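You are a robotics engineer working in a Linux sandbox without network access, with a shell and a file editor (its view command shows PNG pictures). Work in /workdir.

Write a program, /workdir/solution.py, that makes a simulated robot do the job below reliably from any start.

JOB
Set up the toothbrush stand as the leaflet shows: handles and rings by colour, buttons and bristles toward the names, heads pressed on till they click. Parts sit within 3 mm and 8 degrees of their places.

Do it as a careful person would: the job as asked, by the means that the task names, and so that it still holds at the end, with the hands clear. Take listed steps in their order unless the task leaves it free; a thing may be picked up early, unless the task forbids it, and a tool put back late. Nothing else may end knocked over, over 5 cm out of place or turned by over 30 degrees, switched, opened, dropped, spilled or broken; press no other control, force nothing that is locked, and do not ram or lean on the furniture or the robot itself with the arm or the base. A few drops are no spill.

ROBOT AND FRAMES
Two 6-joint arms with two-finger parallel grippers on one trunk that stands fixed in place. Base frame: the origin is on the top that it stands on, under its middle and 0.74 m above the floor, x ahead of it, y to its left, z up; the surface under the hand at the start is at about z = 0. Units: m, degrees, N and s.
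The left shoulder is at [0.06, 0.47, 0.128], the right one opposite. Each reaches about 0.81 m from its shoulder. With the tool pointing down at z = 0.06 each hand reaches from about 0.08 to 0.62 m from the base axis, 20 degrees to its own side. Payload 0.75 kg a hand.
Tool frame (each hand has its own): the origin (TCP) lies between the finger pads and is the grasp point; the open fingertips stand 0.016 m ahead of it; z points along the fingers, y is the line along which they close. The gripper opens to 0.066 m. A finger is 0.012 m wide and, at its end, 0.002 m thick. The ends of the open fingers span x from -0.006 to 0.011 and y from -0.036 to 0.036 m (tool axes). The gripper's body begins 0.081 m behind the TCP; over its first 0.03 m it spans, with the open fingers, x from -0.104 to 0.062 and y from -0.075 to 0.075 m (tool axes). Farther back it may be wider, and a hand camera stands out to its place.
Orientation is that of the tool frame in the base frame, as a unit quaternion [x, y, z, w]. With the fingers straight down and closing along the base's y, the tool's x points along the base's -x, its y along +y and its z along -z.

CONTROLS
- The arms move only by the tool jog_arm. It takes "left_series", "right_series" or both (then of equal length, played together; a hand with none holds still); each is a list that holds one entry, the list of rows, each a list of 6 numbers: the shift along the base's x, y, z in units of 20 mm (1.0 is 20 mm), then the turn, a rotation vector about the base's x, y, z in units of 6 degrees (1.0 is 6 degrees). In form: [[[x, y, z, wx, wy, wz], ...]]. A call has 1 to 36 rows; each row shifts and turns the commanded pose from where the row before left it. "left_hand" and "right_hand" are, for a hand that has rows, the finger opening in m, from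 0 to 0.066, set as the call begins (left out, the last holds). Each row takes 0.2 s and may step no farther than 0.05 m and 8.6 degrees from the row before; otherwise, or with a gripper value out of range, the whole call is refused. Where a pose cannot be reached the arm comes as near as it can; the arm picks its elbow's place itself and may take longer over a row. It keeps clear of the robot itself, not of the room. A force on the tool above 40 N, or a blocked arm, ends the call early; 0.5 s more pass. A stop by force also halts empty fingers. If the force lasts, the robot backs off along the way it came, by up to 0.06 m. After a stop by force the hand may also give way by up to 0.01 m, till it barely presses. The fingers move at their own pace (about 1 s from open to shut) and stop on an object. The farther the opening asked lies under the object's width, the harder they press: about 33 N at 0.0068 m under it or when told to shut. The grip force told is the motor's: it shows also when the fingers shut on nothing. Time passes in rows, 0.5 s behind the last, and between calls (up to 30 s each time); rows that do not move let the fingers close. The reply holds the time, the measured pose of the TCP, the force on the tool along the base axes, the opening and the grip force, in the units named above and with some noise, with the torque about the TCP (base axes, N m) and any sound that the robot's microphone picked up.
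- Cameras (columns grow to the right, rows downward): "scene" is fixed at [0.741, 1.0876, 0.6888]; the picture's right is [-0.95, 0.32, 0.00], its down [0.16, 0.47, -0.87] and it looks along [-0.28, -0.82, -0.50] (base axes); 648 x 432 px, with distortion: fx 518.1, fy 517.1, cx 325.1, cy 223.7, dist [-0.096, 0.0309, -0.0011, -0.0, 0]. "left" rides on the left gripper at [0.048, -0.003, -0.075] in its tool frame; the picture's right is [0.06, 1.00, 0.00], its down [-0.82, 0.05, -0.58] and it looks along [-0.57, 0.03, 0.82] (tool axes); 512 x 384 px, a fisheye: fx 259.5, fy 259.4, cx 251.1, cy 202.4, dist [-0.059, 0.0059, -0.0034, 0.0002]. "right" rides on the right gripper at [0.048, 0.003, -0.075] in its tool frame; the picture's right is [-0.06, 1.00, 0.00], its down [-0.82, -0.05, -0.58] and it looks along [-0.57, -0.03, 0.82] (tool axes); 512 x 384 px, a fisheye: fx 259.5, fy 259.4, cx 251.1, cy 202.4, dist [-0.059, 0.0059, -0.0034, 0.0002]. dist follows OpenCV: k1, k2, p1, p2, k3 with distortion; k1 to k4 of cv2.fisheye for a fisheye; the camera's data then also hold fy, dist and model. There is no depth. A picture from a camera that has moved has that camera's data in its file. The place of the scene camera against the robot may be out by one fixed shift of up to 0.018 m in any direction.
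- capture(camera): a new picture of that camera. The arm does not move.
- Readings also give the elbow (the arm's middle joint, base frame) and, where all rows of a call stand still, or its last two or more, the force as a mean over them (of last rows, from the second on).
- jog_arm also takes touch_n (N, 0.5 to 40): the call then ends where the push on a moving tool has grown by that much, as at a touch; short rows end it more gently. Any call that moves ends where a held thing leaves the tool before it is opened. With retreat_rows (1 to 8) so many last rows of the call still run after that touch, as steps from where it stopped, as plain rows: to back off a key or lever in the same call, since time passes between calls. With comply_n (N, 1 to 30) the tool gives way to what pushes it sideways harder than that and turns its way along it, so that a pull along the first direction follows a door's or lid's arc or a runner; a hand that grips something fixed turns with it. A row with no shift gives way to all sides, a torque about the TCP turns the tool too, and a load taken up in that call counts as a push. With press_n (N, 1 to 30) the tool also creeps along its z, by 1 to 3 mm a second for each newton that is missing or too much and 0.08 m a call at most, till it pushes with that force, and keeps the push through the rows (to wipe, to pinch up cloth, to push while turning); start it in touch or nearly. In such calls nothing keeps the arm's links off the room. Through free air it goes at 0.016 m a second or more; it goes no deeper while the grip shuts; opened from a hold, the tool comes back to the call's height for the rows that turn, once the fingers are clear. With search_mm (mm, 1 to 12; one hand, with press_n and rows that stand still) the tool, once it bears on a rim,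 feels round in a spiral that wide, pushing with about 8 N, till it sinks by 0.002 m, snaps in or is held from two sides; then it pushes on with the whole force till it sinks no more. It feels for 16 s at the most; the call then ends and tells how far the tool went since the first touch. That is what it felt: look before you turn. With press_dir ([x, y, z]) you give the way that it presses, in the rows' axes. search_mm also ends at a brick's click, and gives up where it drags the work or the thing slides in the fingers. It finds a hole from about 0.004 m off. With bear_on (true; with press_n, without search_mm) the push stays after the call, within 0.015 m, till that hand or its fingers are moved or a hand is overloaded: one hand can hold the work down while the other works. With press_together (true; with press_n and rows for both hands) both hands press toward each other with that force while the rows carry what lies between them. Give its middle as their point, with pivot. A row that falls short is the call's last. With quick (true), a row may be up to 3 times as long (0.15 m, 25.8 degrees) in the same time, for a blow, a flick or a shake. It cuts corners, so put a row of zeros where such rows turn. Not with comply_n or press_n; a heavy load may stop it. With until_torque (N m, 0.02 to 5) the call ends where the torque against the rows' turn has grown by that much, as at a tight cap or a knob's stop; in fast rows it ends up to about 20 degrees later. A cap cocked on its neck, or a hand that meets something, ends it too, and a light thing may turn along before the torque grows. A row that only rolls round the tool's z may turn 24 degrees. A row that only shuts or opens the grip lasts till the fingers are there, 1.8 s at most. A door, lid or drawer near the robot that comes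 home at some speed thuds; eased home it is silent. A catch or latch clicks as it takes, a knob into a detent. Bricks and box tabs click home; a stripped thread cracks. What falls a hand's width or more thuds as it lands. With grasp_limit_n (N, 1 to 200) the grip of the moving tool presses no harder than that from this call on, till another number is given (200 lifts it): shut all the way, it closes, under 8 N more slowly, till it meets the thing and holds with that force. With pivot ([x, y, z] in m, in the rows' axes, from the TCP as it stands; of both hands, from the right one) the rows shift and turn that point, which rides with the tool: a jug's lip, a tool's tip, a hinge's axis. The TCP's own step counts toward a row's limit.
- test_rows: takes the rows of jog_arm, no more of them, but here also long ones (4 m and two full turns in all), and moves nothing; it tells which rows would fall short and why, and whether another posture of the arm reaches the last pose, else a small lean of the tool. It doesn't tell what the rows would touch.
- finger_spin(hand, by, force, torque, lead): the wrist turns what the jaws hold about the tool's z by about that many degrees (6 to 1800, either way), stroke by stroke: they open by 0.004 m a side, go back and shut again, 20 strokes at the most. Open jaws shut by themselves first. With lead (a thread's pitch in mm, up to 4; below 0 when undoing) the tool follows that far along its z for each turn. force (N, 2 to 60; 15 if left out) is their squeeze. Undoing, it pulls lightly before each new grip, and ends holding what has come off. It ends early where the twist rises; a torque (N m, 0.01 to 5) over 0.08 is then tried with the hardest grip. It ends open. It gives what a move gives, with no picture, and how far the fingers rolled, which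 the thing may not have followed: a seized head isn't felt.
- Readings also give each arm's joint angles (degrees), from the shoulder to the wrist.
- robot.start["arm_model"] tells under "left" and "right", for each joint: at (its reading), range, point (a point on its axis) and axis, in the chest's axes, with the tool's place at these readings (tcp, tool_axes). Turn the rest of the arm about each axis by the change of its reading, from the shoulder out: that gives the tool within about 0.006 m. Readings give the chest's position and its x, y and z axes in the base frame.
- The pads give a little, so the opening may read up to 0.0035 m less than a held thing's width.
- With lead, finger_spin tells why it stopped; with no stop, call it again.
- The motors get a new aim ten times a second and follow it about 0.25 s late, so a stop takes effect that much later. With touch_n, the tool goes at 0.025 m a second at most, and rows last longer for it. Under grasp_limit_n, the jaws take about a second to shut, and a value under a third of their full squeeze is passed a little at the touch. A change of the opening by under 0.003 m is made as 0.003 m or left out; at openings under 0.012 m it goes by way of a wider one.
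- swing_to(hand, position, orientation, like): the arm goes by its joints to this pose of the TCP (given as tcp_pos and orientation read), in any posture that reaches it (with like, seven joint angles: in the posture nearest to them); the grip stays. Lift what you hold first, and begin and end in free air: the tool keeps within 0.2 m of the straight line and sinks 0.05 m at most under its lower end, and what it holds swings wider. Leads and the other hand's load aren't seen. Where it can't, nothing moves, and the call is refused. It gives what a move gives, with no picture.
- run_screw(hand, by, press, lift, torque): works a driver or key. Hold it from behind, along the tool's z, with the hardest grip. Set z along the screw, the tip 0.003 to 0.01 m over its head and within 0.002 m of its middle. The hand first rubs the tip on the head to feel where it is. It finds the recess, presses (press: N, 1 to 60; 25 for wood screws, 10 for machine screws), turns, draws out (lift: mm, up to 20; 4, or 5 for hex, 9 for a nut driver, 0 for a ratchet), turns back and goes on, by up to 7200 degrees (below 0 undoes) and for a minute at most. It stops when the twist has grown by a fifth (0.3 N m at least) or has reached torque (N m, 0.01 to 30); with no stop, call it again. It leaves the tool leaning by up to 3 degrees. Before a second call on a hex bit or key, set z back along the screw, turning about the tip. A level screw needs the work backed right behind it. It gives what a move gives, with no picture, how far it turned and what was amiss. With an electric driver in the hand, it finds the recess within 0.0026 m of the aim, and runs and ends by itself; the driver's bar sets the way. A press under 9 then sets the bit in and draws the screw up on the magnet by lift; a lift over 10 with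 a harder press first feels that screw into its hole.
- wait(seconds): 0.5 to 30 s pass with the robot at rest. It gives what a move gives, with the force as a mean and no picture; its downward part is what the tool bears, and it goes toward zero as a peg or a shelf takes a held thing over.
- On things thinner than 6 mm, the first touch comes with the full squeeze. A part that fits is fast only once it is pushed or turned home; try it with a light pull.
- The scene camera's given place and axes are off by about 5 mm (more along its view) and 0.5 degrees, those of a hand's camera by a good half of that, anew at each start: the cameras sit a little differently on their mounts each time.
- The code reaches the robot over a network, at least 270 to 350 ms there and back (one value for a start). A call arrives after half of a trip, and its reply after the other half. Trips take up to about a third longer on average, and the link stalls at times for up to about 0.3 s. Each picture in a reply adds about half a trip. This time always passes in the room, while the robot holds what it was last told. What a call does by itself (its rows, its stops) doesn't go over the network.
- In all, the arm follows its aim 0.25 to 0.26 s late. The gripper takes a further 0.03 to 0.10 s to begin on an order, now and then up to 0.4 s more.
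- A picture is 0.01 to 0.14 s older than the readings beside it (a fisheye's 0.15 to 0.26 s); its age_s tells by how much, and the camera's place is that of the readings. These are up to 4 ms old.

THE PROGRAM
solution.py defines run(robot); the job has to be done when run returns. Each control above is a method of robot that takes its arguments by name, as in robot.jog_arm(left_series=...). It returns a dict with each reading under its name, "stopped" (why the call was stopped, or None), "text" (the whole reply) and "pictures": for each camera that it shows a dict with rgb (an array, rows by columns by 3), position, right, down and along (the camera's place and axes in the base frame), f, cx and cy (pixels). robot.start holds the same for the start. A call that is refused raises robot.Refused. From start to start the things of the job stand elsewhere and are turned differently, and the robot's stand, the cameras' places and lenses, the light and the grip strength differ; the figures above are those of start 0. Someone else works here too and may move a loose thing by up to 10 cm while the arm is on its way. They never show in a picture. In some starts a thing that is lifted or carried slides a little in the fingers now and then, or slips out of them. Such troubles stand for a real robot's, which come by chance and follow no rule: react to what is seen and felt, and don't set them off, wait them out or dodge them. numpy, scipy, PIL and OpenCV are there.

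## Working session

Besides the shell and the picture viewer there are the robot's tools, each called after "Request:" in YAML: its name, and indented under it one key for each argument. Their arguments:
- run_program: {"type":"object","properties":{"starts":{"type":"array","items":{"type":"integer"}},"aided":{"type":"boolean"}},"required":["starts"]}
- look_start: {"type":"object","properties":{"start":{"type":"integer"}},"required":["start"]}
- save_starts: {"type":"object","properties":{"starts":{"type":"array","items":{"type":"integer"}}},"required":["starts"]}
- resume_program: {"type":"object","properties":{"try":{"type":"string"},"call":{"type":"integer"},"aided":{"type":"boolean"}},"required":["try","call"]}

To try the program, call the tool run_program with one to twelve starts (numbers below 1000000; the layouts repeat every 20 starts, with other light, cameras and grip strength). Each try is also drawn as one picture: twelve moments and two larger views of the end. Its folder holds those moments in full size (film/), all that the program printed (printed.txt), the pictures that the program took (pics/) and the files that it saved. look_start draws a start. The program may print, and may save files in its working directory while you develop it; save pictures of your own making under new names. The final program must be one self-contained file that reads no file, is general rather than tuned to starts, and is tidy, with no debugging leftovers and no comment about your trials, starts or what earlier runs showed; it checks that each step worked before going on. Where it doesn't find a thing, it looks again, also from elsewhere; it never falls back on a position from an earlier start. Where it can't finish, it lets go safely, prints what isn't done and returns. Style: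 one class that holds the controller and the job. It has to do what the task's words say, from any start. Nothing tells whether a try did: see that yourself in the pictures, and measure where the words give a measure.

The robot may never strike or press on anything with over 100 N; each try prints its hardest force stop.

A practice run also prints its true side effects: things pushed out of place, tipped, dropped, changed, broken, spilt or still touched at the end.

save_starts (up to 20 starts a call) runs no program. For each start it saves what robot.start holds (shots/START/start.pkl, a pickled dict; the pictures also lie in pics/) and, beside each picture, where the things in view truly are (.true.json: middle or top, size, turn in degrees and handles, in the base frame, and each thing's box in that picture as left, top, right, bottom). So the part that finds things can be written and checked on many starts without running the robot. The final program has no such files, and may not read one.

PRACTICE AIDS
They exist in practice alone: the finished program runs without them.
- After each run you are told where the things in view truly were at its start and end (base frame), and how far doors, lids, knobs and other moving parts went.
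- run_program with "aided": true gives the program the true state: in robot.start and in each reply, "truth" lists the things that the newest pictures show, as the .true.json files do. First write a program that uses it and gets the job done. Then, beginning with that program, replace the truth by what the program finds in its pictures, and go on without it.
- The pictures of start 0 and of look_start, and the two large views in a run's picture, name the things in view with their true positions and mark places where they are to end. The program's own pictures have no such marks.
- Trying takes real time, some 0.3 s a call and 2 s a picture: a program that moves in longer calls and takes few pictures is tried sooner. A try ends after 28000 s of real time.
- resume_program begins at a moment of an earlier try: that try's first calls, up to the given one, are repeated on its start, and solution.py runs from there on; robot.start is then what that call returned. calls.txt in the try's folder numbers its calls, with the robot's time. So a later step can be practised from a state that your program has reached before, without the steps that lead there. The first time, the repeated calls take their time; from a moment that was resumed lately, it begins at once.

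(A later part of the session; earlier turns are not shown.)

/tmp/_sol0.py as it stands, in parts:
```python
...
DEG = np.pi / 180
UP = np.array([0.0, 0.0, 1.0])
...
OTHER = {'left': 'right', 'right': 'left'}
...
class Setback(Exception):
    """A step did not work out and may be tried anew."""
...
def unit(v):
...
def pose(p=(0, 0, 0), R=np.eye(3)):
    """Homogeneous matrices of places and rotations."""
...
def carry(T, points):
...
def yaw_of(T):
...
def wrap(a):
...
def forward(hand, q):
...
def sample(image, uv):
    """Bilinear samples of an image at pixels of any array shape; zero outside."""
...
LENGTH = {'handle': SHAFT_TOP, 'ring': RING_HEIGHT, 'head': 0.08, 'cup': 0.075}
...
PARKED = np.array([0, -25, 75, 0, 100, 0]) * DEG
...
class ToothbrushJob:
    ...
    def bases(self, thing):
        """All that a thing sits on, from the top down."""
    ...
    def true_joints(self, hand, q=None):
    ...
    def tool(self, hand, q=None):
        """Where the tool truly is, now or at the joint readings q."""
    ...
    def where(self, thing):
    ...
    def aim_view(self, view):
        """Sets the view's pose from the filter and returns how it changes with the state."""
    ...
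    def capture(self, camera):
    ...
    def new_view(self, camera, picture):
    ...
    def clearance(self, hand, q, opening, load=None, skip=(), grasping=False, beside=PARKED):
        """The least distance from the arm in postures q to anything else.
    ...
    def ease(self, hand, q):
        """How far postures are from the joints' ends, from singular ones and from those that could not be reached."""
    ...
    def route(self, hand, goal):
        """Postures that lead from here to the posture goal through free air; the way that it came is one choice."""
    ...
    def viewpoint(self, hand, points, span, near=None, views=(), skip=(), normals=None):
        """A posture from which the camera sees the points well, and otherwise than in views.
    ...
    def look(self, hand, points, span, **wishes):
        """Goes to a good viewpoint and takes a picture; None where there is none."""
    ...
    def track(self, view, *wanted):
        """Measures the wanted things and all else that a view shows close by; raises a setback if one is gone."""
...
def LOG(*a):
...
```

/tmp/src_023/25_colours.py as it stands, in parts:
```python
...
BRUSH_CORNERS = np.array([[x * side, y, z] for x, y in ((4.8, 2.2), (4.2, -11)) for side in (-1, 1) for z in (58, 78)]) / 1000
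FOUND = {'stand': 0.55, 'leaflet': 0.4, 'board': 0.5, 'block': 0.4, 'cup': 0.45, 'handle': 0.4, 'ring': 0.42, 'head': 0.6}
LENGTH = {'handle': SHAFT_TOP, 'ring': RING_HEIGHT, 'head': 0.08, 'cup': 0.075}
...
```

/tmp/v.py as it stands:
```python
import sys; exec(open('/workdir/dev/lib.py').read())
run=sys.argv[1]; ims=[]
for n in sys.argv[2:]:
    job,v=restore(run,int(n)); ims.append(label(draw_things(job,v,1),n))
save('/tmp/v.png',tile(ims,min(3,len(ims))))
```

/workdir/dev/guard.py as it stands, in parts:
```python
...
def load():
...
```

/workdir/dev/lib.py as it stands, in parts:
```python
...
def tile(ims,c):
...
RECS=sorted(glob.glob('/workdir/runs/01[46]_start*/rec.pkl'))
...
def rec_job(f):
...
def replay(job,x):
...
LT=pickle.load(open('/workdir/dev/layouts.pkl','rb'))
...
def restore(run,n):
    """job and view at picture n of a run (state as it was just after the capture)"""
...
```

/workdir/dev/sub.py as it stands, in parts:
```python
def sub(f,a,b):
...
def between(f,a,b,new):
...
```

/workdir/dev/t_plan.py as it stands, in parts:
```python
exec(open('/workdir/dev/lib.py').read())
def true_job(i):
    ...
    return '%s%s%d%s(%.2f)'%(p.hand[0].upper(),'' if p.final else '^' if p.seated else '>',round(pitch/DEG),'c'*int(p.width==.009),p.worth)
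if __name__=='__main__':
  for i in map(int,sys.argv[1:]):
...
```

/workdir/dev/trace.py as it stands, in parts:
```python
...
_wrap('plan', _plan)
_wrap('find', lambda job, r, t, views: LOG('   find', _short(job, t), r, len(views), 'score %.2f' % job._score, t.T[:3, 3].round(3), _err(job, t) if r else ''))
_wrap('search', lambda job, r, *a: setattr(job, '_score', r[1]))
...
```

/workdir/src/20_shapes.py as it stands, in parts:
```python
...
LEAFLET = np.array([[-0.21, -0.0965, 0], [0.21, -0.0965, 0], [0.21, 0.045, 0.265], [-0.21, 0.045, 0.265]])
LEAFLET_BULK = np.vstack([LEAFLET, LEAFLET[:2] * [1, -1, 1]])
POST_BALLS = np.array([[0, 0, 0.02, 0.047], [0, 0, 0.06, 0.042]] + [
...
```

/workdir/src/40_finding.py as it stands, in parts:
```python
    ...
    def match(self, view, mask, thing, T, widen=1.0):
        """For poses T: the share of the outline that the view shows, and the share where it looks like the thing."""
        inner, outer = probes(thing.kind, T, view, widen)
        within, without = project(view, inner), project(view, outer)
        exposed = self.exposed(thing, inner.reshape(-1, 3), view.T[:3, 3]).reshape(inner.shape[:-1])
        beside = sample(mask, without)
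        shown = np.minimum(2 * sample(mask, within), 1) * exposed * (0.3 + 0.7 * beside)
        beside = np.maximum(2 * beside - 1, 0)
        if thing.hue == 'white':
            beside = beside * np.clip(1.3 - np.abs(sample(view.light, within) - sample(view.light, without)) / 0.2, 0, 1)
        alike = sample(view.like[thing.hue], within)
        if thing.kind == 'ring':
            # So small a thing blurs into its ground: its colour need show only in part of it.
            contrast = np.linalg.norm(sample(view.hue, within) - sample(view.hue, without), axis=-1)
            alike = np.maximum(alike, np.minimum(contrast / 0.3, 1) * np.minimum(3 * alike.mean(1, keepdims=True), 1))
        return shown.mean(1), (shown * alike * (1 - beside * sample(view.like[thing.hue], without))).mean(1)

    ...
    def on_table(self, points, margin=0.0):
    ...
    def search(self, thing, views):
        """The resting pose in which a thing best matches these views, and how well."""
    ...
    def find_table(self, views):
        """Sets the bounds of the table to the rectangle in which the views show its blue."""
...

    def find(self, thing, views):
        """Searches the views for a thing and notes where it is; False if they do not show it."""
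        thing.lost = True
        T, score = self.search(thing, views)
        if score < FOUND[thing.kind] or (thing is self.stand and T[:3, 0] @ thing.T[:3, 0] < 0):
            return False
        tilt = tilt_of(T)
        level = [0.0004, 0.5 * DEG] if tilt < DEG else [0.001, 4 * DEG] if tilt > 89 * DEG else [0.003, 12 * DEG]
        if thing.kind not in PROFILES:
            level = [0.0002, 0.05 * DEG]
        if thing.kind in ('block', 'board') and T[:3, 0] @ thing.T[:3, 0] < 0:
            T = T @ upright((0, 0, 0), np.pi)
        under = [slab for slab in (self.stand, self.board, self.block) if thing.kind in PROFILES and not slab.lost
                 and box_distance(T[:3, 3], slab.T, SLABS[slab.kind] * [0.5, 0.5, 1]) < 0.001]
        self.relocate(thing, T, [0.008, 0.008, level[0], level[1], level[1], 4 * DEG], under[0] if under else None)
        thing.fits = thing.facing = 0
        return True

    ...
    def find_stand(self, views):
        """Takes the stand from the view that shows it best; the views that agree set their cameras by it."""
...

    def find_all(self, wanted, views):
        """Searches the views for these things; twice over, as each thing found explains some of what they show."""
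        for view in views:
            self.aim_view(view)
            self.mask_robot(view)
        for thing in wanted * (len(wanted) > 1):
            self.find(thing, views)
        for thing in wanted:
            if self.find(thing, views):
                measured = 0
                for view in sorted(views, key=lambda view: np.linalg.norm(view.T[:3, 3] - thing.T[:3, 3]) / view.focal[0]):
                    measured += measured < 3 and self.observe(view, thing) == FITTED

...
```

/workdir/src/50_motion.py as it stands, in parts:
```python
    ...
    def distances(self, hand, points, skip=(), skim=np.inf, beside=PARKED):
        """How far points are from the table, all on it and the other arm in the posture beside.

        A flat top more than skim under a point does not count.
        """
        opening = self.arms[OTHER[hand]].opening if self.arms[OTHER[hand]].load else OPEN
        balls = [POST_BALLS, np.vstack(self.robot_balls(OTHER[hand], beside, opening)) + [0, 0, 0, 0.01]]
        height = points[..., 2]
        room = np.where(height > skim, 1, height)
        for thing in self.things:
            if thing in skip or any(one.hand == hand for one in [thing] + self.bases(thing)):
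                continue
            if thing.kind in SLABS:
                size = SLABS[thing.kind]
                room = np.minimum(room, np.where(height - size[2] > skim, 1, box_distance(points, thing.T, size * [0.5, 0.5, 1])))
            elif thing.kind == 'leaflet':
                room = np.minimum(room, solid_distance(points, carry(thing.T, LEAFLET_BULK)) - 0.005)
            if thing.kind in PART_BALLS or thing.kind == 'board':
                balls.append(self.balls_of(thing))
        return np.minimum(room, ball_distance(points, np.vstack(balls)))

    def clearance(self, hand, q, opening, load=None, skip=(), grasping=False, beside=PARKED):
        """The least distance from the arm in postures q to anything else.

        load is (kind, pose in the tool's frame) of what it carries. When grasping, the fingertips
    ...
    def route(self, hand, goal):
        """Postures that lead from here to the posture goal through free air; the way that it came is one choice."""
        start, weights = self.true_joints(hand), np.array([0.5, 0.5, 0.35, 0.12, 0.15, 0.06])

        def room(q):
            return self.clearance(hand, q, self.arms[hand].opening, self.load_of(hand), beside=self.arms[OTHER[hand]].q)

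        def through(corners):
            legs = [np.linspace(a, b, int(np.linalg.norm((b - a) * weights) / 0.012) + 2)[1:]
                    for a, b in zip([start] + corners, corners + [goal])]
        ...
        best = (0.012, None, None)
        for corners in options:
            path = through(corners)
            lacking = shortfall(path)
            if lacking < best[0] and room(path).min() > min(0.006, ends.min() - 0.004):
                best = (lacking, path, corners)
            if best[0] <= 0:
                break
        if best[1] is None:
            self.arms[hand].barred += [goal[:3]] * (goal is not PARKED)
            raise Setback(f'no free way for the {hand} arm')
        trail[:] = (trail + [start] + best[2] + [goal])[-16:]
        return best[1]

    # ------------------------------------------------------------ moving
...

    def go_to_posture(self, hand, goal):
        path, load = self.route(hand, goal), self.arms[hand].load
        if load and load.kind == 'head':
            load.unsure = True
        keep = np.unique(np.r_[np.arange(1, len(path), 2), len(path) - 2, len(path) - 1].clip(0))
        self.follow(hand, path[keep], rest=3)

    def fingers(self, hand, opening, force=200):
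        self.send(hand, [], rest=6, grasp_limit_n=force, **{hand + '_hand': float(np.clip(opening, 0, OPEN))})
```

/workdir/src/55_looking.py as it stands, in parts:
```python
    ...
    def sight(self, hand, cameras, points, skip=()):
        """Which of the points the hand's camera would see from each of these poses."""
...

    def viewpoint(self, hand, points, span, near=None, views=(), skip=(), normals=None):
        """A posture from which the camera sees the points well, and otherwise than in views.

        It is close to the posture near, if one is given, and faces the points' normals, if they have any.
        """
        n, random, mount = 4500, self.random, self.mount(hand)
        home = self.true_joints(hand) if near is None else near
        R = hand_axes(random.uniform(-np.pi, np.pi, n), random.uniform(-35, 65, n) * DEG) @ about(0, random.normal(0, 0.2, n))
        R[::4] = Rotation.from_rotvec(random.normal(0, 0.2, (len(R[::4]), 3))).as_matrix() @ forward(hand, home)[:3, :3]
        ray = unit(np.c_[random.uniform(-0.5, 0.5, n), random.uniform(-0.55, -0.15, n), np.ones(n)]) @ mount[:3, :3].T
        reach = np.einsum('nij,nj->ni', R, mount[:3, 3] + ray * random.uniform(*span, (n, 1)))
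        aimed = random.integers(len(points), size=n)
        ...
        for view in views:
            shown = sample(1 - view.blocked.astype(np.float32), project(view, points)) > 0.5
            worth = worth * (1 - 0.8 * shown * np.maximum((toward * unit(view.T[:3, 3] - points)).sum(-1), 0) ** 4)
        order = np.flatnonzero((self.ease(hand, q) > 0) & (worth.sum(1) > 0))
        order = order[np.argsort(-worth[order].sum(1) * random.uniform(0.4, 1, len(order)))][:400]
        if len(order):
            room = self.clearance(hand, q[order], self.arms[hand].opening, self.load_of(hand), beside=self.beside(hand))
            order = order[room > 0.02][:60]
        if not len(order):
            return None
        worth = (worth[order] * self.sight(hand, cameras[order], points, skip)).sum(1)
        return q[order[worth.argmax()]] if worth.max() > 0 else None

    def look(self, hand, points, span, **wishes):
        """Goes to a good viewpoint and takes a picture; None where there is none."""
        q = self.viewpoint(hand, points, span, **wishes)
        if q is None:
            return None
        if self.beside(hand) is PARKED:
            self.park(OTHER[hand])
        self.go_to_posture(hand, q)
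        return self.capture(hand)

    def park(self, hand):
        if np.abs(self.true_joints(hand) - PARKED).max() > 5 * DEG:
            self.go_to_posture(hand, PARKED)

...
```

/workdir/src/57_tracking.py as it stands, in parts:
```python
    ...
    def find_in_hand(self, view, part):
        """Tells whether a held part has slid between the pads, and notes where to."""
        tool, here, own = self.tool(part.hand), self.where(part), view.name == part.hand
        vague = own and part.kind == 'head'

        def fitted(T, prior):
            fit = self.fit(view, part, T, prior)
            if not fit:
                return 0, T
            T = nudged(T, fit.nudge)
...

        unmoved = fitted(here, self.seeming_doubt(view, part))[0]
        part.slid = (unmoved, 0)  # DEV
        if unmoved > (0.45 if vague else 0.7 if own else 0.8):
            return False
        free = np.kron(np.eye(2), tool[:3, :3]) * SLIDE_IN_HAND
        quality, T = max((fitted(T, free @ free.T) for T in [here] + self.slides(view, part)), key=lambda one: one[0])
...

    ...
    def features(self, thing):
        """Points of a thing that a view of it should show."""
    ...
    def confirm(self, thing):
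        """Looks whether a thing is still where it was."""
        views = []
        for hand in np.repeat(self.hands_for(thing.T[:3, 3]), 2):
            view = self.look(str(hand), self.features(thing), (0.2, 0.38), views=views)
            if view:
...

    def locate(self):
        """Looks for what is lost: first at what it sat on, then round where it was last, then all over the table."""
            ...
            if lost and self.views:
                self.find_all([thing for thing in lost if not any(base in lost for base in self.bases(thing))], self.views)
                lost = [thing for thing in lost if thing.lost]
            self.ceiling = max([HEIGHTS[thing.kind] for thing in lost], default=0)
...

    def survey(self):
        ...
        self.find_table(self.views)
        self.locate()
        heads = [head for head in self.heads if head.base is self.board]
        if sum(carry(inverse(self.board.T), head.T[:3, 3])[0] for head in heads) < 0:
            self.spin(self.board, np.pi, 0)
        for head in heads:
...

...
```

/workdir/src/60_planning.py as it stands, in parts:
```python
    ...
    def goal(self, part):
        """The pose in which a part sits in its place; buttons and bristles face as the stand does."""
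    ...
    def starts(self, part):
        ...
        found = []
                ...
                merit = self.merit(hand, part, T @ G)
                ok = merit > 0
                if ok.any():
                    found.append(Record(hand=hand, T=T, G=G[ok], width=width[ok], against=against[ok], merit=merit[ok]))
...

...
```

```bash
cd /workdir && cat > /tmp/e.py <<'E'
exec(open('/workdir/dev/sub.py').read())
sub('40_finding.py',"""        if thing.hue == 'white':
            beside = beside * np.clip(1.3 - np.abs(sample(view.light, within) - sample(view.light, without)) / 0.2, 0, 1)
""","""        if thing.kind == 'leaflet':
            # Seen edge on it tells nothing, and little against walls and floor, which are as pale as it is.
            ray = unit(outer - view.T[:3, 3])
            behind = view.T[:3, 3] - ray * view.T[2, 3] / np.minimum(ray[..., 2:], -1e-3)
            squarely = np.abs((ray * (T[:, None, :3, :3] @ LEAFLET_NORMAL)).sum(-1))
            shown = shown * np.clip(squarely / 0.4, 0, 1) ** 2 * (0.3 + 0.7 * self.on_table(behind))
        elif thing.hue == 'white':
            beside = beside * np.clip(1.3 - np.abs(sample(view.light, within) - sample(view.light, without)) / 0.2, 0, 1)
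""")
sub('20_shapes.py',"LEAFLET_BULK = ","LEAFLET_NORMAL = unit(np.cross(LEAFLET[1] - LEAFLET[0], LEAFLET[3] - LEAFLET[0]))\nLEAFLET_BULK = ")
E
cat dev/sub.py; python3 /tmp/e.py; cat > dev/t_leaf.py <<'E'
exec(open('/workdir/dev/lib.py').read())
def survey_of(run):
    n=3
    while pickle.load(open(f'/workdir/runs/{run}/states/{n+1:03d}.pkl','rb'))['state']['leaflet'].lost and n<20: n+=1
    job,_=restore(run,n+1); views=[]
    for k in range(3,min(n,9)+1):
        S=pickle.load(open(f'/workdir/runs/{run}/states/{k:03d}.pkl','rb')); pic=dict(S['picture']); pic['rgb']=cv2.imdecode(pic['rgb'],1)
        for h,a in S['state']['arms'].items(): job.arms[h].q,job.arms[h].opening,job.arms[h].pictured=a.q,a.opening,None
        views.append(job.new_view(S['cam'],pic))
    return job,views
def rec_survey(f):
    job,rec=rec_job(f); views=[replay(job,x) for x in rec]
    views=views[:9]
    job.find_table([v for v in views if v.name=='scene']); job.find_stand(views); job.find_table(views)
    for v in views: job.aim_view(v)
    return job,views
def true_leaf(run):
    return [t for t in LT[int(run.split('start')[1].split('/')[0])%20] if 'leaflet' in t['name']][0]
RUNS=[r.split('/')[-3] for r in sorted(glob.glob('/workdir/runs/0*/states/010.pkl')) if r.split('/')[-3][:3]>='018']
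if __name__=='__main__':
  for run in sys.argv[1:] or RUNS+RECS:
    job,views=rec_survey(run) if 'rec' in run else survey_of(run); t=true_leaf(run); L=job.leaflet
    c=np.array(t['centre'])*[1,1,0]; out=[]
    keep=[(x,x.lost) for x in job.things]; [setattr(x,'lost',True) for x in job.things if x is not job.stand]
    for k in range(4):
        if k==2: [setattr(x,'lost',l) for x,l in keep]
        L.lost=True; L.T=pose(-UP)
        T,s=job.search(L,views)
        out.append('%.2f %.0fmm %.0f°'%(s,np.linalg.norm(T[:3,3]-c)*1e3,wrap(2*(yaw_of(T)-t['yaw']*DEG))/2/DEG))
    on=job.on_table
    job.on_table=lambda p,m=0: on(p,m)&((p.shape[-1]!=5)|(np.linalg.norm(p[...,:2]-c[:2],axis=-1)>.08))
    T,s=job.search(L,views)
    print(run[-24:],len(views),' | '.join(out),' WRONG %.2f %.0fmm'%(s,np.linalg.norm(T[:3,3]-c)*1e3))
E
OMP_NUM_THREADS=1 python3 dev/t_leaf.py
```

```text
def sub(f,a,b):
    f=f if f.startswith('/') else '/workdir/'+f
    s=open(f).read(); assert s.count(a)==1,(f,s.count(a),a); open(f,'w').write(s.replace(a,b))
def between(f,a,b,new):
    f='/workdir/'+f; s=open(f).read(); i=s.index(a); j=s.index(b,i+1) if b else len(s); open(f,'w').write(s[:i]+new+s[j:])
018_start20 7 0.63 10mm -0° | 0.63 11mm -0° | 0.64 11mm -1° | 0.64 11mm -0°  WRONG 0.51 135mm
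018_start22 7 0.81 8mm -1° | 0.81 6mm -1° | 0.81 8mm -1° | 0.81 6mm -2°  WRONG 0.60 173mm
018_start28 7 0.88 8mm -2° | 0.88 8mm -2° | 0.88 8mm -2° | 0.88 8mm -2°  WRONG 0.53 102mm
018_start30 7 0.49 177mm 69° | 0.51 3mm 1° | 0.51 4mm 0° | 0.48 177mm 69°  WRONG 0.50 177mm
019_start22 7 0.85 10mm -2° | 0.86 13mm -0° | 0.85 3mm -2° | 0.86 3mm -2°  WRONG 0.63 89mm
019_start28 7 0.89 8mm -2° | 0.89 9mm -1° | 0.89 9mm -2° | 0.89 8mm -1°  WRONG 0.55 86mm
020_start60 7 0.67 15mm -0° | 0.67 14mm -1° | 0.69 14mm -1° | 0.69 14mm -0°  WRONG 0.50 152mm
020_start68 7 0.90 7mm -1° | 0.90 8mm -1° | 0.90 8mm -1° | 0.90 8mm -1°  WRONG 0.52 163mm
022_start69 7 0.64 8mm 0° | 0.64 6mm -0° | 0.65 11mm 2° | 0.65 6mm 0°  WRONG 0.47 88mm
022_start88 7 0.87 6mm -1° | 0.87 5mm -1° | 0.87 7mm -1° | 0.87 5mm -1°  WRONG 0.52 96mm
023_start82 7 0.81 5mm -2° | 0.81 5mm -2° | 0.81 5mm -2° | 0.81 5mm -2°  WRONG 0.56 117mmTraceback (most recent call last):
  File "/tmp/e.py", line 2, in <module>
    sub('40_finding.py',"""        if thing.hue == 'white':
    ~~~^^^^^^^^^^^^^^^^^^^^^^^^^^^^^^^^^^^^^^^^^^^^^^^^^^^^
                beside = beside * np.clip(1.3 - np.abs(sample(view.light, within) - sample(view.light, without)) / 0.2, 0, 1)
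                ^^^^^^^^^^^^^^^^^^^^^^^^^^^^^^^^^^^^^^^^^^^^^^^^^^^^^^^^^^^^^^^^^^^^^^^^^^^^^^^^^^^^^^^^^^^^^^^^^^^^^^^^^^^^^
    ...<7 lines>...
                beside = beside * np.clip(1.3 - np.abs(sample(view.light, within) - sample(view.light, without)) / 0.2, 0, 1)
                ^^^^^^^^^^^^^^^^^^^^^^^^^^^^^^^^^^^^^^^^^^^^^^^^^^^^^^^^^^^^^^^^^^^^^^^^^^^^^^^^^^^^^^^^^^^^^^^^^^^^^^^^^^^^^
    """)
    ^^^^
  File "<string>", line 3, in sub
FileNotFoundError: [Errno 2] No such file or directory: '/workdir/40_finding.py'
Traceback (most recent call last):
  File "/workdir/dev/t_leaf.py", line 22, in <module>
    job,views=rec_survey(run) if 'rec' in run else survey_of(run); t=true_leaf(run); L=job.leaflet
                                                                     ~~~~~~~~~^^^^^
  File "/workdir/dev/t_leaf.py", line 18, in true_leaf
    return [t for t in LT[int(run.split('start')[1].split('/')[0])%20] if 'leaflet' in t['name']][0]
           ~~~~~~~~~~~~~~~~~~~~~~~~~~~~~~~~~~~~~~~~~~~~~~~~~~~~~~~~~~~~~~~~~~~~~~~~~~~~~~~~~~~~~~^^^
IndexError: list index out of range
```

```bash
cd /workdir && sed -i "s#f=f if f.startswith('/') else '/workdir/'+f#f=f if f.startswith('/') else '/workdir/'+('' if '/' in f else 'src/')+f#; s#    f='/workdir/'+f; s=open#    f='/workdir/'+('' if '/' in f else 'src/')+f; s=open#" dev/sub.py && python3 /tmp/e.py && python3 - <<'E'
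exec(open('/workdir/dev/sub.py').read())
sub('dev/t_leaf.py',"""    return [t for t in LT[int(run.split('start')[1].split('/')[0])%20] if 'leaflet' in t['name']][0]""","""    L=[t for t in LT[int(run.split('start')[1].split('/')[0])%20] if 'leaflet' in t['name']]
    if not L and 'rec' not in run:
        for f in sorted(glob.glob(f'/workdir/runs/{run}/states/*.pkl'))[:20]: L+=[t for t in pickle.load(open(f,'rb'))['truth'] if 'leaflet' in t['name']]
    return L[0] if L else dict(centre=[0,0,0],yaw=0)""")
E
OMP_NUM_THREADS=1 python3 dev/t_leaf.py
```

```text
018_start20 7 0.74 9mm -1° | 0.74 9mm -0° | 0.74 9mm -1° | 0.74 9mm -1°  WRONG 0.42 83mm
018_start22 7 0.68 7mm -1° | 0.68 18mm -1° | 0.68 7mm -1° | 0.68 18mm -1°  WRONG 0.43 163mm
018_start28 7 0.80 4mm -2° | 0.80 4mm -2° | 0.80 4mm -2° | 0.80 4mm -2°  WRONG 0.45 518mm
018_start30 7 0.71 3mm 0° | 0.71 2mm 0° | 0.71 2mm 0° | 0.71 2mm 0°  WRONG 0.43 142mm
019_start22 7 0.81 2mm -2° | 0.81 2mm -2° | 0.81 16mm -2° | 0.81 7mm -1°  WRONG 0.49 175mm
019_start28 7 0.81 3mm -2° | 0.81 3mm -2° | 0.81 3mm -2° | 0.81 3mm -2°  WRONG 0.47 113mm
020_start60 7 0.76 13mm -0° | 0.76 13mm -0° | 0.76 14mm -0° | 0.76 14mm -0°  WRONG 0.48 108mm
020_start68 7 0.76 7mm -0° | 0.76 7mm -1° | 0.75 7mm -1° | 0.76 7mm -1°  WRONG 0.49 479mm
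022_start69 7 0.63 7mm 1° | 0.63 6mm 0° | 0.63 7mm 1° | 0.63 11mm -2°  WRONG 0.44 129mm
022_start88 7 0.74 7mm -1° | 0.74 2mm -1° | 0.74 2mm -1° | 0.74 2mm -1°  WRONG 0.45 572mm
023_start82 7 0.68 8mm -2° | 0.68 8mm -2° | 0.68 8mm -2° | 0.68 8mm -2°  WRONG 0.44 189mm
023_start83 7 0.76 12mm 2° | 0.76 11mm 1° | 0.76 14mm 0° | 0.76 15mm 1°  WRONG 0.40 80mm
023_start85 7 0.66 8mm -1° | 0.66 8mm -1° | 0.68 8mm -1° | 0.68 8mm -1°  WRONG 0.53 152mm
023_start92 7 0.78 14mm 1° | 0.78 9mm 1° | 0.80 14mm 1° | 0.80 10mm 1°  WRONG 0.33 115mm
024_start85 7 0.69 10mm -1° | 0.69 10mm -1° | 0.69 10mm -1° | 0.69 10mm -1°  WRONG 0.53 145mm
024_start92 7 0.78 7mm 1° | 0.78 6mm 1° | 0.79 7mm 1° | 0.79 7mm 1°  WRONG 0.41 184mm
runs/014_start20/rec.pkl 9 0.72 4mm 0° | 0.72 4mm 0° | 0.72 5mm 0° | 0.72 5mm 0°  WRONG 0.49 688mm
runs/014_start21/rec.pkl 9 0.67 9mm 1° | 0.67 9mm 1° | 0.67 8mm 2° | 0.67 9mm 1°  WRONG 0.40 565mm
runs/014_start22/rec.pkl 9 0.73 6mm -2° | 0.73 6mm -2° | 0.73 6mm -2° | 0.73 6mm -2°  WRONG 0.43 80mm
runs/014_start36/rec.pkl 9 0.72 13mm 1° | 0.72 12mm 1° | 0.73 12mm 1° | 0.73 12mm 1°  WRONG 0.45 86mm
runs/016_start24/rec.pkl 9 0.70 12mm -0° | 0.70 12mm -0° | 0.70 12mm -0° | 0.70 12mm -0°  WRONG 0.39 132mm
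runs/016_start25/rec.pkl 9 0.76 5mm -1° | 0.76 4mm -1° | 0.76 4mm -1° | 0.76 4mm -1°  WRONG 0.53 640mm
runs/016_start31/rec.pkl 9 0.75 13mm -2° | 0.75 13mm -1° | 0.75 12mm -1° | 0.75 13mm -1°  WRONG 0.44 81mm
runs/016_start32/rec.pkl 9 0.69 14mm -1° | 0.69 13mm -1° | 0.69 14mm -1° | 0.69 14mm -1°  WRONG 0.42 87mm
runs/016_start35/rec.pkl 9 0.68 5mm 1° | 0.68 5mm 1° | 0.68 5mm 1° | 0.68 6mm 1°  WRONG 0.44 85mm
```

```bash
cd /workdir && python3 - <<'E'
exec(open('/workdir/dev/sub.py').read())
sub('25_colours.py',"'leaflet': 0.4,","'leaflet': 0.57,")
sub('40_finding.py','''    def find(self, thing, views):
        """Searches the views for a thing and notes where it is; False if they do not show it."""''','''    def find(self, thing, views, lenience=0.0):
        """Searches the views for a thing and notes where it is; False if they do not show it.

        lenience goes for mere obstacles, of which a guess is better than nothing.
        """''')
sub('40_finding.py',"""        if score < FOUND[thing.kind] or""","""        score += lenience * (thing in (self.leaflet, self.block, self.board))
        if score < FOUND[thing.kind] or""")
sub('40_finding.py',"def find_all(self, wanted, views):","def find_all(self, wanted, views, lenience):")
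sub('40_finding.py',"""            self.find(thing, views)
        for thing in wanted:
            if self.find(thing, views):""","""            self.find(thing, views)
        for thing in wanted:
            if self.find(thing, views, lenience):""")
sub('57_tracking.py',"""                self.find_all([thing for thing in lost if not any(base in lost for base in self.bases(thing))], self.views)
""","""                lowest_lost = [thing for thing in lost if not any(base in lost for base in self.bases(thing))]
                self.find_all(lowest_lost, self.views, 0.02 * attempt)
""")
sub('57_tracking.py',"""        views = []
        for _ in range(4):
            view = self.look(hand, self.features(self.stand)""","""        self.locate()
        views = []
        for _ in range(4):
            view = self.look(hand, self.features(self.stand)""")
sub('dev/trace.py',"lambda job, r, t, views: LOG('   find'","lambda job, r, t, views, *a: LOG('   find'")
E
grep -n "" runs/024_start92/trace.txt | sed -n '44,140p' | cut -c1-210 | sed 's/ [a-z]*[0-9]*:[+-][0-9]*~[0-9.]*//g'; python3 dev/calls.py 024_start92 88 101 | cut -c1-200
```

```text
44:47 [147s] study head0
45:   #18 r stan:F(0.62,1.00,1.00,148,1)e[4,3,0]y1 boar:F tring:F yring:F head0:F(0.75,0.63)e[8,3,0]y-3 head1:F head2:F head3:F
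46:   #19 r stan:F(0.33,1.00,0.99,85,1)e[4,3,0]y1 boar:F tring:F bring:F pring:T yring:F head0:F(0.81,0.45)e[8,2,0]y-0 head1:F head2:F head3:F
47:   in_place head0 False [ 600.8 -122.8    0.3    5.8] 2 e[8,2,0]y-0
48:   plan head0 right relay [0.28 0.03] pitch 20 w 0.011 worth 0.92
49:51 [159s] pick head0 
50:   #20 r boar:F tring:F yring:F head0:F(0.83,0.39)e[8,2,0]y-1 head1:F
51:   #21 r boar:F tring:F yring:F head0:F(0.85,0.51)e[8,2,-1]y-1 head1:F head2:T
52:   #22 r boar:T tring:F yring:F head0:F(0.94,0.99,0.85,107,5)e[8,2,-1]y-1 head1:T head2:F
53:   shut 0.01 27.1
54:   #23 r boar:F tring:F pring:F yring:F head0*:F(0.79,0.99,0.90,92,1)e[8,2,-2]y1q0.77/0.00 head2:T
55:   plan head0* right relay [0.27 0.04] pitch 20 w None worth 0.53
56:63 [183s] set_down head0* 
57:   #24 r stan:F(0.53,0.98,0.98,203,8)e[4,3,0]y1 boar:F bloc:T cup:F bring:F head0*:F(0.73,0.99,0.83,85,0)e[3,5,-3]y1q0.75/0.00
58:   #25 l stan:F(0.70,1.00,1.00,259,1)e[4,3,0]y1 leaf:T boar:T cup:F head0*:F(0.66,0.99,0.87,75,1)e[4,5,-1]y1q0.85/0.00
59:   #26 r stan:F(0.26,1.00,0.92,116,6)e[4,3,0]y1 boar:F cup:F tring:T bring:F head0*:H()e[5,5,-1]y1
60:73 [226s] let_go head0*  
61:   #27 r stan:F(0.43,0.89,0.95,140,7)e[4,3,0]y1 boar:F cup:F tring:F bring:F head0:F
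62:77 [232s] study head1
63:   in_place head1 False [ 664.1 -124.4    0.9    6.4] 3 e[9,2,0]y0
64:   plan head1 right relay [0.27 0.1 ] pitch 30 w 0.011 worth 0.91
65:77 [236s] pick head1 
66:   #28 r boar:T pring:F head1:F(0.83,0.32)e[9,2,0]y-0
67:   #29 r boar:F pring:F head1:F(0.80,0.39)e[8,2,-2]y0
68:   #30 r boar:F pring:F head1:F(1.00,1.00,0.68,92,4)e[8,2,-1]y1
69:   shut 0.01 27.2
70:   #31 r boar:F pring:F head1*:F(0.79,0.97,0.73,78,0)e[8,1,-2]y-0q0.74/0.00
71:   plan head1* right relay [0.27 0.11] pitch 32 w None worth 0.51
72:93 [262s] set_down head1* 
73:   #32 r stan:F(0.60,1.00,1.00,217,6)e[4,3,0]y1 bloc:T head1*:F(0.83,0.99,0.96,103,5)e[3,7,-3]y0q0.85/0.00
74:SETBACK 95 no free way for the left arm
75:95 [276s] recover
76:   plan head1* right relay [0.27 0.1 ] pitch 32 w None worth 0.51
77:95 [277s] set_down head1* 
78:   #33 r leaf:T bloc:F cup:F head0:F head1*:F(0.69,1.00,0.90,94,0)e[6,5,-3]y-0q0.75/0.00
79:   #34 l stan:F(0.86,1.00,1.00,277,2)e[4,3,0]y1 leaf:T boar:T head1*:F()e[4,4,0]y-0q0.56/0.74
80:SETBACK 99 no free way for the left arm
81:99 [306s] study head2
82:   #35 r boar:F tring:F yring:F head1*:F(0.75,0.99,0.94,101,4)e[10,3,0]y-3t62/63q0.73/0.00 head2:F(0.83,0.32)e[9,4,0]y-1 head3:F
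83:   in_place head2 False [ 586.2 -125.1    0.8    6.3] 2 e[9,4,0]y-1
84:   plan head2 right relay [0.27 0.11] pitch 45 w 0.009 worth -1.46
85:102 [331s] pick head2 
86:   #36 r head1*:G(0.85,0.54,0.26,41,-1)e[16,-2,50]y128t14/0q0.26/0.43 head2:F(0.43,0.99,0.73,65,4)e[9,4,0]y-6 head3:F
87:   #37 r boar:F bring:F head1*:F(0.30,0.69,0.62,41,8)e[18,0,10]y128t14/0q0.30/0.50 head2:F(0.43,1.00,0.64,46,3)e[10,4,0]y-6 head3:F
88:   #38 r boar:F bring:F yring:F head1*:T(0.00,0.00,0.14,4,-1)e[17,0,-26]y128t14/0q0.07/0.15 head2:F(0.91,0.87,0.70,130,8)e[10,4,-1]y-6 head3:F
89:   shut 0.0112 26.9
90:   #39 r boar:F bring:F head1*:G(0.43,0.29,0.33,24,-1)e[15,-3,-37]y124t15/2q0.32/0.37 head2*:F(0.71,0.84,0.89,133,1)e[9,2,-1]y-9t2/2q0.75/0.00 head3:F
91:   plan head2* right relay [0.27 0.22] pitch 45 w None worth -0.85
92:114 [365s] set_down head2* 
93:   #40 r bloc:F head1*:G(0.38,0.00,0.08,6,-1)e[3,14,-37]y123t15/1q0.03/0.44 head2*:F(0.68,0.92,0.83,124,3)e[3,6,-1]y-9q0.63/0.00
94:   #41 l stan:F(0.36,1.00,1.00,156,7)e[4,3,0]y1 bloc:F thand:F bhand:F yhand:F head1*:G(0.38,0.00,0.22,9,-1)e[3,14,-37]y122t15/1q0.21/0.37 head2*:F(0.40,1.00,1.00,35,3)e[3,5,0]y-9q0.95/0.00 yha
95:   #42 l stan:F(0.57,1.00,0.99,147,7)e[4,3,0]y1 bloc:F bhand:F head1*:H()e[3,14,-37]y122t15/1 head2*:H(0.00,0.00)e[3,5,0]y-9q0.00/0.00
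96:   #43 l stan:F(0.44,1.00,1.00,119,7)e[4,3,0]y1 leaf:T thand:F bhand:F phand:F yhand:F head1*:T(0.00,0.00,0.27,7,-1)e[3,14,-38]y122t15/1q0.25/0.26 head2*:F()e[4,7,-2]y-9t8/1q0.00/0.56
97:   #44 r head1*:G(0.35,0.00,0.22,15,-1)e[4,17,-37]y122t21/6q0.08/0.09 head2*:H()e[4,7,-2]y-9t1/6
98:130 [436s] let_go head2*  
99:   #45 r bloc:F thand:F phand:F head1*:G(0.00,0.00,0.09,3,-1)e[55,53,37]y-13t21/93q0.02/0.06
100:134 [442s] study head3
101:   in_place head3 False [ 583.8 -126.     0.2    6.2] 3 e[9,4,0]y-1
102:   plan head3 right relay [0.27 0.12] pitch 45 w 0.009 worth -1.45
103:134 [451s] pick head3 
104:   #46 r boar:T head1*:G(0.88,0.45,0.23,33,-1)e[8,-5,51]y103t13/0q0.28/0.45 head3:F(0.46,1.00,0.88,76,1)e[8,4,0]y-1
105:   #47 r boar:F head1*:G(0.82,0.68,0.48,68,-1)e[13,-3,8]y103t14/0q0.30/0.48 head3:F(0.30,0.98,0.62,45,2)e[8,4,0]y-1
106:   #48 r boar:F head1*:T(0.00,0.00,0.19,5,-1)e[13,-4,-24]y103t15/0q0.11/0.21 head3:F(0.38,0.51,0.70,87,3)e[9,3,0]y-1
107:   shut 0.0114 27.2
108:   #49 r boar:T head1*:G(0.43,0.29,0.38,26,-1)e[13,-4,-38]y105t16/2q0.37/0.39 head3*:F(0.36,0.69,0.86,100,2)e[9,3,0]y1t3/2q0.56/0.00
109:   plan head3* right relay [0.27 0.11] pitch 47 w None worth -0.87
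110:146 [482s] set_down head3* 
111:   #50 r cup:F thand:F phand:F head0:F head1*:G(0.40,0.00,0.10,7,-1)e[12,9,-38]y105t16/0q0.09/0.41 head2:G(1.00,0.16)e[55,42,32]y-144t0/93 head3*:F(0.22,0.86,0.83,98,3)e[5,5,-1]y2q0.51/0.00
112:   #51 l stan:F(0.65,1.00,1.00,189,1)e[4,3,0]y1 leaf:T head1*:G(0.36,0.09,0.17,12,-1)e[12,9,-39]y105t16/0q0.17/0.33 head3*:F(0.48,1.00,0.82,33,1)e[3,4,-1]y2q0.79/0.76
113:   #52 l stan:F(0.69,0.98,1.00,171,4)e[4,3,0]y1 leaf:T yhand:F head1*:H()e[12,9,-39]y105t16/0 head3*:H(0.23,0.99)e[3,4,-1]y2q0.00/0.43
114:   #53 l stan:F(0.52,1.00,1.00,174,7)e[4,3,0]y1 leaf:T boar:F head0:F head1*:G(0.52,0.00,0.07,3,-1)e[12,9,-39]y106t16/0q0.07/0.14 head3*:H(0.00,0.00)e[3,4,-1]y3q0.00/0.52
115:   #54 l stan:F(0.59,1.00,0.99,190,2)e[4,3,0]y1 leaf:T boar:F head0:F head1*:F()e[-2,5,-46]y107t26/0q0.12/0.88 head2:G(1.00,0.00)e[55,42,32]y-144t0/93 head3*:F()e[4,3,-1]y3q0.72/0.85
116:   #55 r head0:F head1*:G(0.00,0.00,0.10,6,-1)e[-1,5,-45]y107t26/1q0.11/0.12 head2:G(0.54,0.08)e[55,42,32]y-144t0/93 head3*:H()e[5,4,-1]y3
117:SETBACK 162 something is not where it was
118:162 [579s] recover
119:   find head2 False 1 score 0.52 [0.271 0.219 0.   ] 
120:   find head2 True 2 score 0.69 [0.219 0.211 0.   ] e[4,37,32]y-52t0/93
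121:   plan head3* right relay [ 0.31 -0.19] pitch 47 w None worth -1.01
122:164 [589s] set_down head3* 
123:   #57 r leaf:T cup:F head1*:G(0.37,0.16,0.13,12,-1)e[4,4,-46]y106t26/2q0.17/0.39 head3*:F()e[11,5,-1]y2t4/2q0.42/0.60
124:   #58 l boar:F tring:T bring:F yring:F head1*:G(0.75,0.00,0.11,8,-1)e[3,4,-45]y107t26/2q0.10/0.28 head3*:F()e[6,4,-1]y3t3/2q0.45/0.80
125:   #59 l boar:F tring:F bring:F head1*:G(0.74,0.01,0.42,20,-1)e[3,4,-45]y107t26/2q0.39/0.53 head3*:T(0.00,0.00,0.92,12,-1)e[6,4,0]y3t3/2q0.81/0.00
126:   #60 l boar:F tring:T bring:F yring:F head1*:G(0.62,0.17,0.08,4,-1)e[3,3,-45]y107t26/2q0.07/0.26 head3*:F(0.00,0.00,0.90,18,3)e[6,4,-1]y4t3/2q0.82/0.00
127:   #61 r boar:T cup:F head1*:G(0.00,0.00,0.18,8,-1)e[2,4,-44]y107t27/1q0.26/0.25 head3*:H()e[6,4,0]y3
128:182 [663s] let_go head3*  
129:   #62 r leaf:T cup:F head1*:G(0.67,0.69,0.35,53,-1)e[2,2,-2]y108t27/0q0.42/0.49
130:END 186 62 669s
88 r 5 [0.0747, -0.2911, 0.0908] [  59  -12  138   24   80 -137] [2.0, 2.4, -1.9] 0.0298
89 r 5 [0.075, -0.2912, 0.0903] [  59  -12  138   24   80 -137] [-0.6, -0.8, -0.5] 0.0298
90 r 5 [0.0744, -0.2908, 0.091] [  60  -12  138   24   80 -136] [2.2, 1.8, -2.1] 0.0298
91 r 6 [0.0742, -0.2907, 0.0911] [  60  -12  138   24   80 -136] [-0.1, 0.2, 0.1] 0.01
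92 r 15 [0.0736, -0.2919, 0.1356] [  60  -17  133   23   89 -132] [0.2, -0.7, -3.4] 0.01
93 capture right
94 r 36 [0.2696, 0.0939, 0.1192] [ 62  41  53  26  70 -55] [-3.5, -4.9, 1.0] 0.01
95 capture right
96 r 27 [0.277, 0.0858, 0.1223] [ 78  43  49 -28  76  68] [3.3, 12.7, 1.2] 0.01
97 capture right
98 l 27 [0.2707, 0.1655, 0.1331] [  31   -4  133   74   53 -116] [0.5, 0.0, 3.9] 0.066
99 capture left
100 l 26 [0.3186, 0.4654, 0.4459] [  0 -25  75   1 100   0] [-0.5, 0.0, -4.2] 0.066
101 r 33 [0.2225, -0.2757, 0.1373] [ 47   6 108   4 101  17] [-0.1, 0.5, 2.6] 0.01
```

```bash
cd /workdir && cat > /tmp/a.py <<'E'
exec(open('/workdir/dev/lib.py').read())
job,v=restore('024_start92',34)
h='left'; part=job.arms['right'].load
job.track(v,part)
tr=job.arms[h].trail
print(len(tr)); print((np.array(tr[-5:])/DEG).round())
def room(q): return job.clearance(h,q,.066,None,beside=job.arms['right'].q)
start=job.true_joints(h); print(start/DEG, room(start), job.ease(h,start)/DEG)
for a,b in zip(tr[::-1][:4],tr[::-1][1:]):
    P=np.linspace(a,b,14); print((room(P)*1e3).round(), (job.ease(h,P)/DEG).round())
ok=0;t0=time.time()
for k in range(10):
    keep=list(tr)
    try: job.route(h,PARKED); ok+=1
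    except Setback: pass
    tr[:]=keep
print(ok,time.time()-t0)
job,v=restore('024_start92',32); part=job.arms['right'].load; job.track(v)
points = np.tile(carry(job.where(part), np.array([[0.05], [0.3], [0.55]]) * LENGTH[part.kind] * UP), (2, 1))
normals = unit(np.repeat([1, -1], 3)[:, None] * job.tool(part.hand)[:3, 1] + 0.3 * UP)
for k in range(8):
    q=job.viewpoint(h,points,(.14,.25),skip=[part],normals=normals)
    if q is None: print(None); continue
    t0=time.time()
    try: job.route(h,q); r=True
    except Setback: r=False
    job.arms[h].barred=[]
    print((q/DEG).round(),forward(h,q)[:3,3].round(2),room(q).round(3),r,round(time.time()-t0,1))
E
OMP_NUM_THREADS=1 python3 /tmp/a.py
```

```text
16
[[-34.   9. 122. -77.  64. 123.]
 [-34.   9. 123. -77.  64. 123.]
 [  0. -25.  75.   0. 100.   0.]
 [  0. -25.  74.  -0. 101.   0.]
 [-30.  -4. 133. -73.  53. 116.]]
[-30.4803  -4.5763 133.7438 -72.7619  52.4555 116.2753] [0.0305] 32.42411824355211
[ 33.  29.  34.  43.  54.  60.  74. 101. 132. 154. 154. 154. 153. 153.] [33. 35. 36. 37. 37. 37. 36. 34. 31. 28. 25. 21. 16. 10.]
[153. 153. 153. 153. 153. 153. 153. 153. 153. 153. 153. 153. 153. 153.] [10. 10. 10. 10. 10. 10. 10. 10. 10. 10. 10. 10. 10. 10.]
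[153. 153. 152. 152. 151. 115.  81.  58.  47.  27.  25.   5.  -1.   2.] [10. 17. 23. 27. 30. 33. 36. 38. 41. 44. 46. 46. 45. 44.]
[2. 2. 2. 2. 2. 1. 1. 1. 1. 1. 1. 1. 1. 1.] [44. 44. 44. 44. 44. 44. 44. 44. 44. 44. 44. 44. 44. 45.]
10 0.9341611862182617Traceback (most recent call last):
  File "/tmp/a.py", line 22, in <module>
    q=job.viewpoint(h,points,(.14,.25),skip=[part],normals=normals)
  File "/tmp/_sol1.py", line 1713, in viewpoint
    worth = (worth[order] * self.sight(hand, cameras[order], points, skip)).sum(1)
                            ~~~~~~~~~~^^^^^^^^^^^^^^^^^^^^^^^^^^^^^^^^^^^^
  File "/tmp/_sol1.py", line 1667, in sight
    self.aim_view(view)
    ~~~~~~~~~~~~~^^^^^^
  File "/tmp/_sol1.py", line 814, in aim_view
    if view.name == 'scene':
       ^^^^^^^^^
AttributeError: 'NoneType' object has no attribute 'name'
```

```bash
cd /workdir && cat /tmp/v2.py; OMP_NUM_THREADS=1 python3 /tmp/v.py 024_start85 42 43 44 52 53
```

```text
import sys; exec(open('/workdir/dev/lib.py').read())
ims=[]
for a in sys.argv[1:]:
    run,n=a.split(':'); job,v=restore(run,int(n))
    part=[t for t in job.things if t.hand][0]
    T0=job.where(part); before=outline_px(v,part.kind,T0,3)
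    r=job.find_in_hand(v,part); after=outline_px(v,part.kind,job.where(part),3)
    c=before.mean(0); c=[255,(before[:,1].min()+before[:,1].max())/2]
    ims.append(label(zoom(v,c,(28,105),4),a)); ims.append(label(zoom(v,c,(28,105),4,[(before,(255,0,0)),(after,(0,255,0))]),'%s %s'%(r,np.round(getattr(part,'slid',0),2))))
save('/tmp/v.png',tile(ims,len(ims)))
```

View /tmp/v.png

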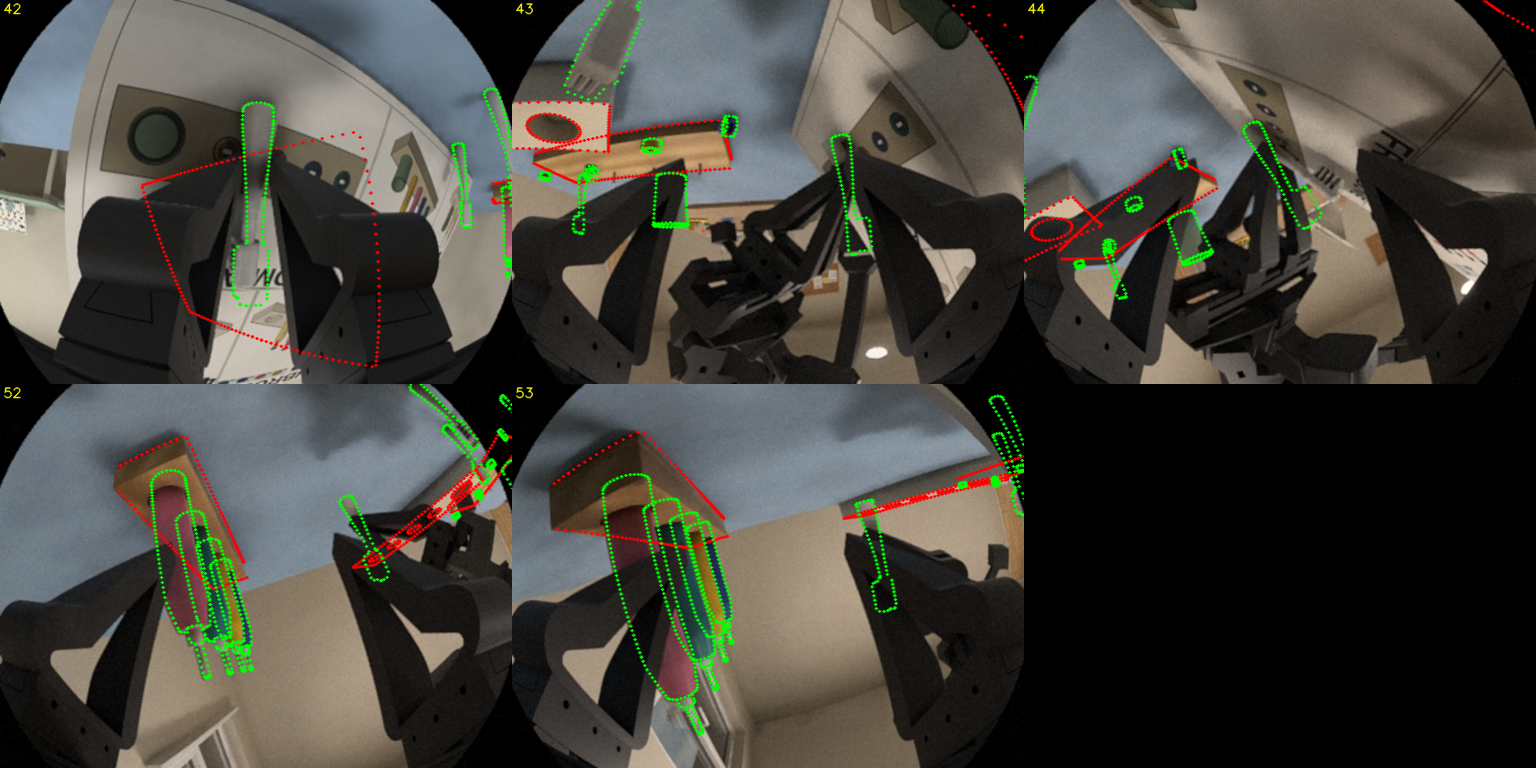

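```bash
cd /workdir && python3 - <<'E'
exec(open('/workdir/dev/sub.py').read())
sub('50_motion.py','''        """Postures that lead from here to the posture goal through free air; the way that it came is one choice."""''','''        """Postures that lead from here to the posture goal through free air, or None; the way that it came is one choice."""''')
sub('50_motion.py',"""        if best[1] is None:
            self.arms[hand].barred += [goal[:3]] * (goal is not PARKED)
            raise Setback(f'no free way for the {hand} arm')
        trail[:] = (trail + [start] + best[2] + [goal])[-16:]
        return best[1]
""","""        if best[1] is not None:
            trail[:] = (trail + [start] + best[2] + [goal])[-16:]
        return best[1]
""")
sub('50_motion.py',"""    def go_to_posture(self, hand, goal):
        path, load = self.route(hand, goal), self.arms[hand].load
        if load""","""    def go_to_posture(self, hand, goal):
        path = self.route(hand, goal)
        if path is None:
            self.arms[hand].barred += [goal[:3]] * (goal is not PARKED)
            raise Setback(f'no free way for the {hand} arm')
        self.go_along(hand, path)

    def go_along(self, hand, path):
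        load = self.arms[hand].load
        if load""")
sub('55_looking.py','''    def viewpoint(self, hand, points, span, near=None, views=(), skip=(), normals=None):
        """A posture from which the camera sees the points well, and otherwise than in views.

        It is close to the posture near, if one is given, and faces the points' normals, if they have any.''','''    def viewpoints(self, hand, points, span, near=None, views=(), skip=(), normals=None):
        """The best postures from which the camera sees the points, and otherwise than in views.

        They are close to the posture near, if one is given, and face the points' normals, if they have any.''')
between('55_looking.py',"""        if not len(order):
            return None""","    def park(",'''        if not len(order):
            return []
        worth = (worth[order] * self.sight(hand, cameras[order], points, skip)).sum(1)
        return q[order[np.argsort(-worth)[:min(3, (worth > 0).sum())]]]

    def look(self, hand, points, span, **wishes):
        """Goes to a good viewpoint and takes a picture; None where there is none."""
        for q in self.viewpoints(hand, points, span, **wishes):
            if self.beside(hand) is PARKED:
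                self.park(OTHER[hand])
            path = self.route(hand, q)
            if path is not None:
                self.go_along(hand, path)
                return self.capture(hand)
        return None

''')
sub('57_tracking.py',"""np.array([[0.05], [0.3], [0.55]]) * LENGTH[part.kind] * UP), (2, 1))
        normals = unit(np.repeat([1, -1], 3)""","""np.linspace(0.05, 1, 5)[:, None] * LENGTH[part.kind] * UP), (2, 1))
        normals = unit(np.repeat([1, -1], 5)""")
sub('57_tracking.py',"""        if unmoved > (0.45 if vague else 0.7 if own else 0.8):
            return False
""","""        if unmoved > (0.45 if vague else 0.7 if own else 0.8) or not (own or unmoved):
            return False
""")
sub('60_planning.py',"""                ok = merit > 0
""","""                ok = (merit > 0) & (not self.arms[hand].load)
""")
E
grep -n "viewpoint(" src/*.py dev/*.py | head; sed -n '/def find_in_hand/,/def view_from_side/p' src/57_tracking.py | sed -n 5,20p
```

```text
        def fitted(T, prior):
            fit = self.fit(view, part, T, prior)
            if not fit:
                return 0, T
            T = nudged(T, fit.nudge)
            telling, turned = 0.1 + (fit.normals[:, 1] * own) ** 2 + (not own), np.linalg.norm(np.cross(T[:3, 2], here[:3, 2]))
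            return telling @ fit.good / (telling.sum() + 2) - (0.8 if vague else 0.15) * min(turned, 0.15), T

        unmoved = fitted(here, self.seeming_doubt(view, part))[0]
        part.slid = (unmoved, 0)  # DEV
        if unmoved > (0.45 if vague else 0.7 if own else 0.8) or not (own or unmoved):
            return False
        free = np.kron(np.eye(2), tool[:3, :3]) * SLIDE_IN_HAND
        quality, T = max((fitted(T, free @ free.T) for T in [here] + self.slides(view, part)), key=lambda one: one[0])
        part.slid = (unmoved, quality)  # DEV
```

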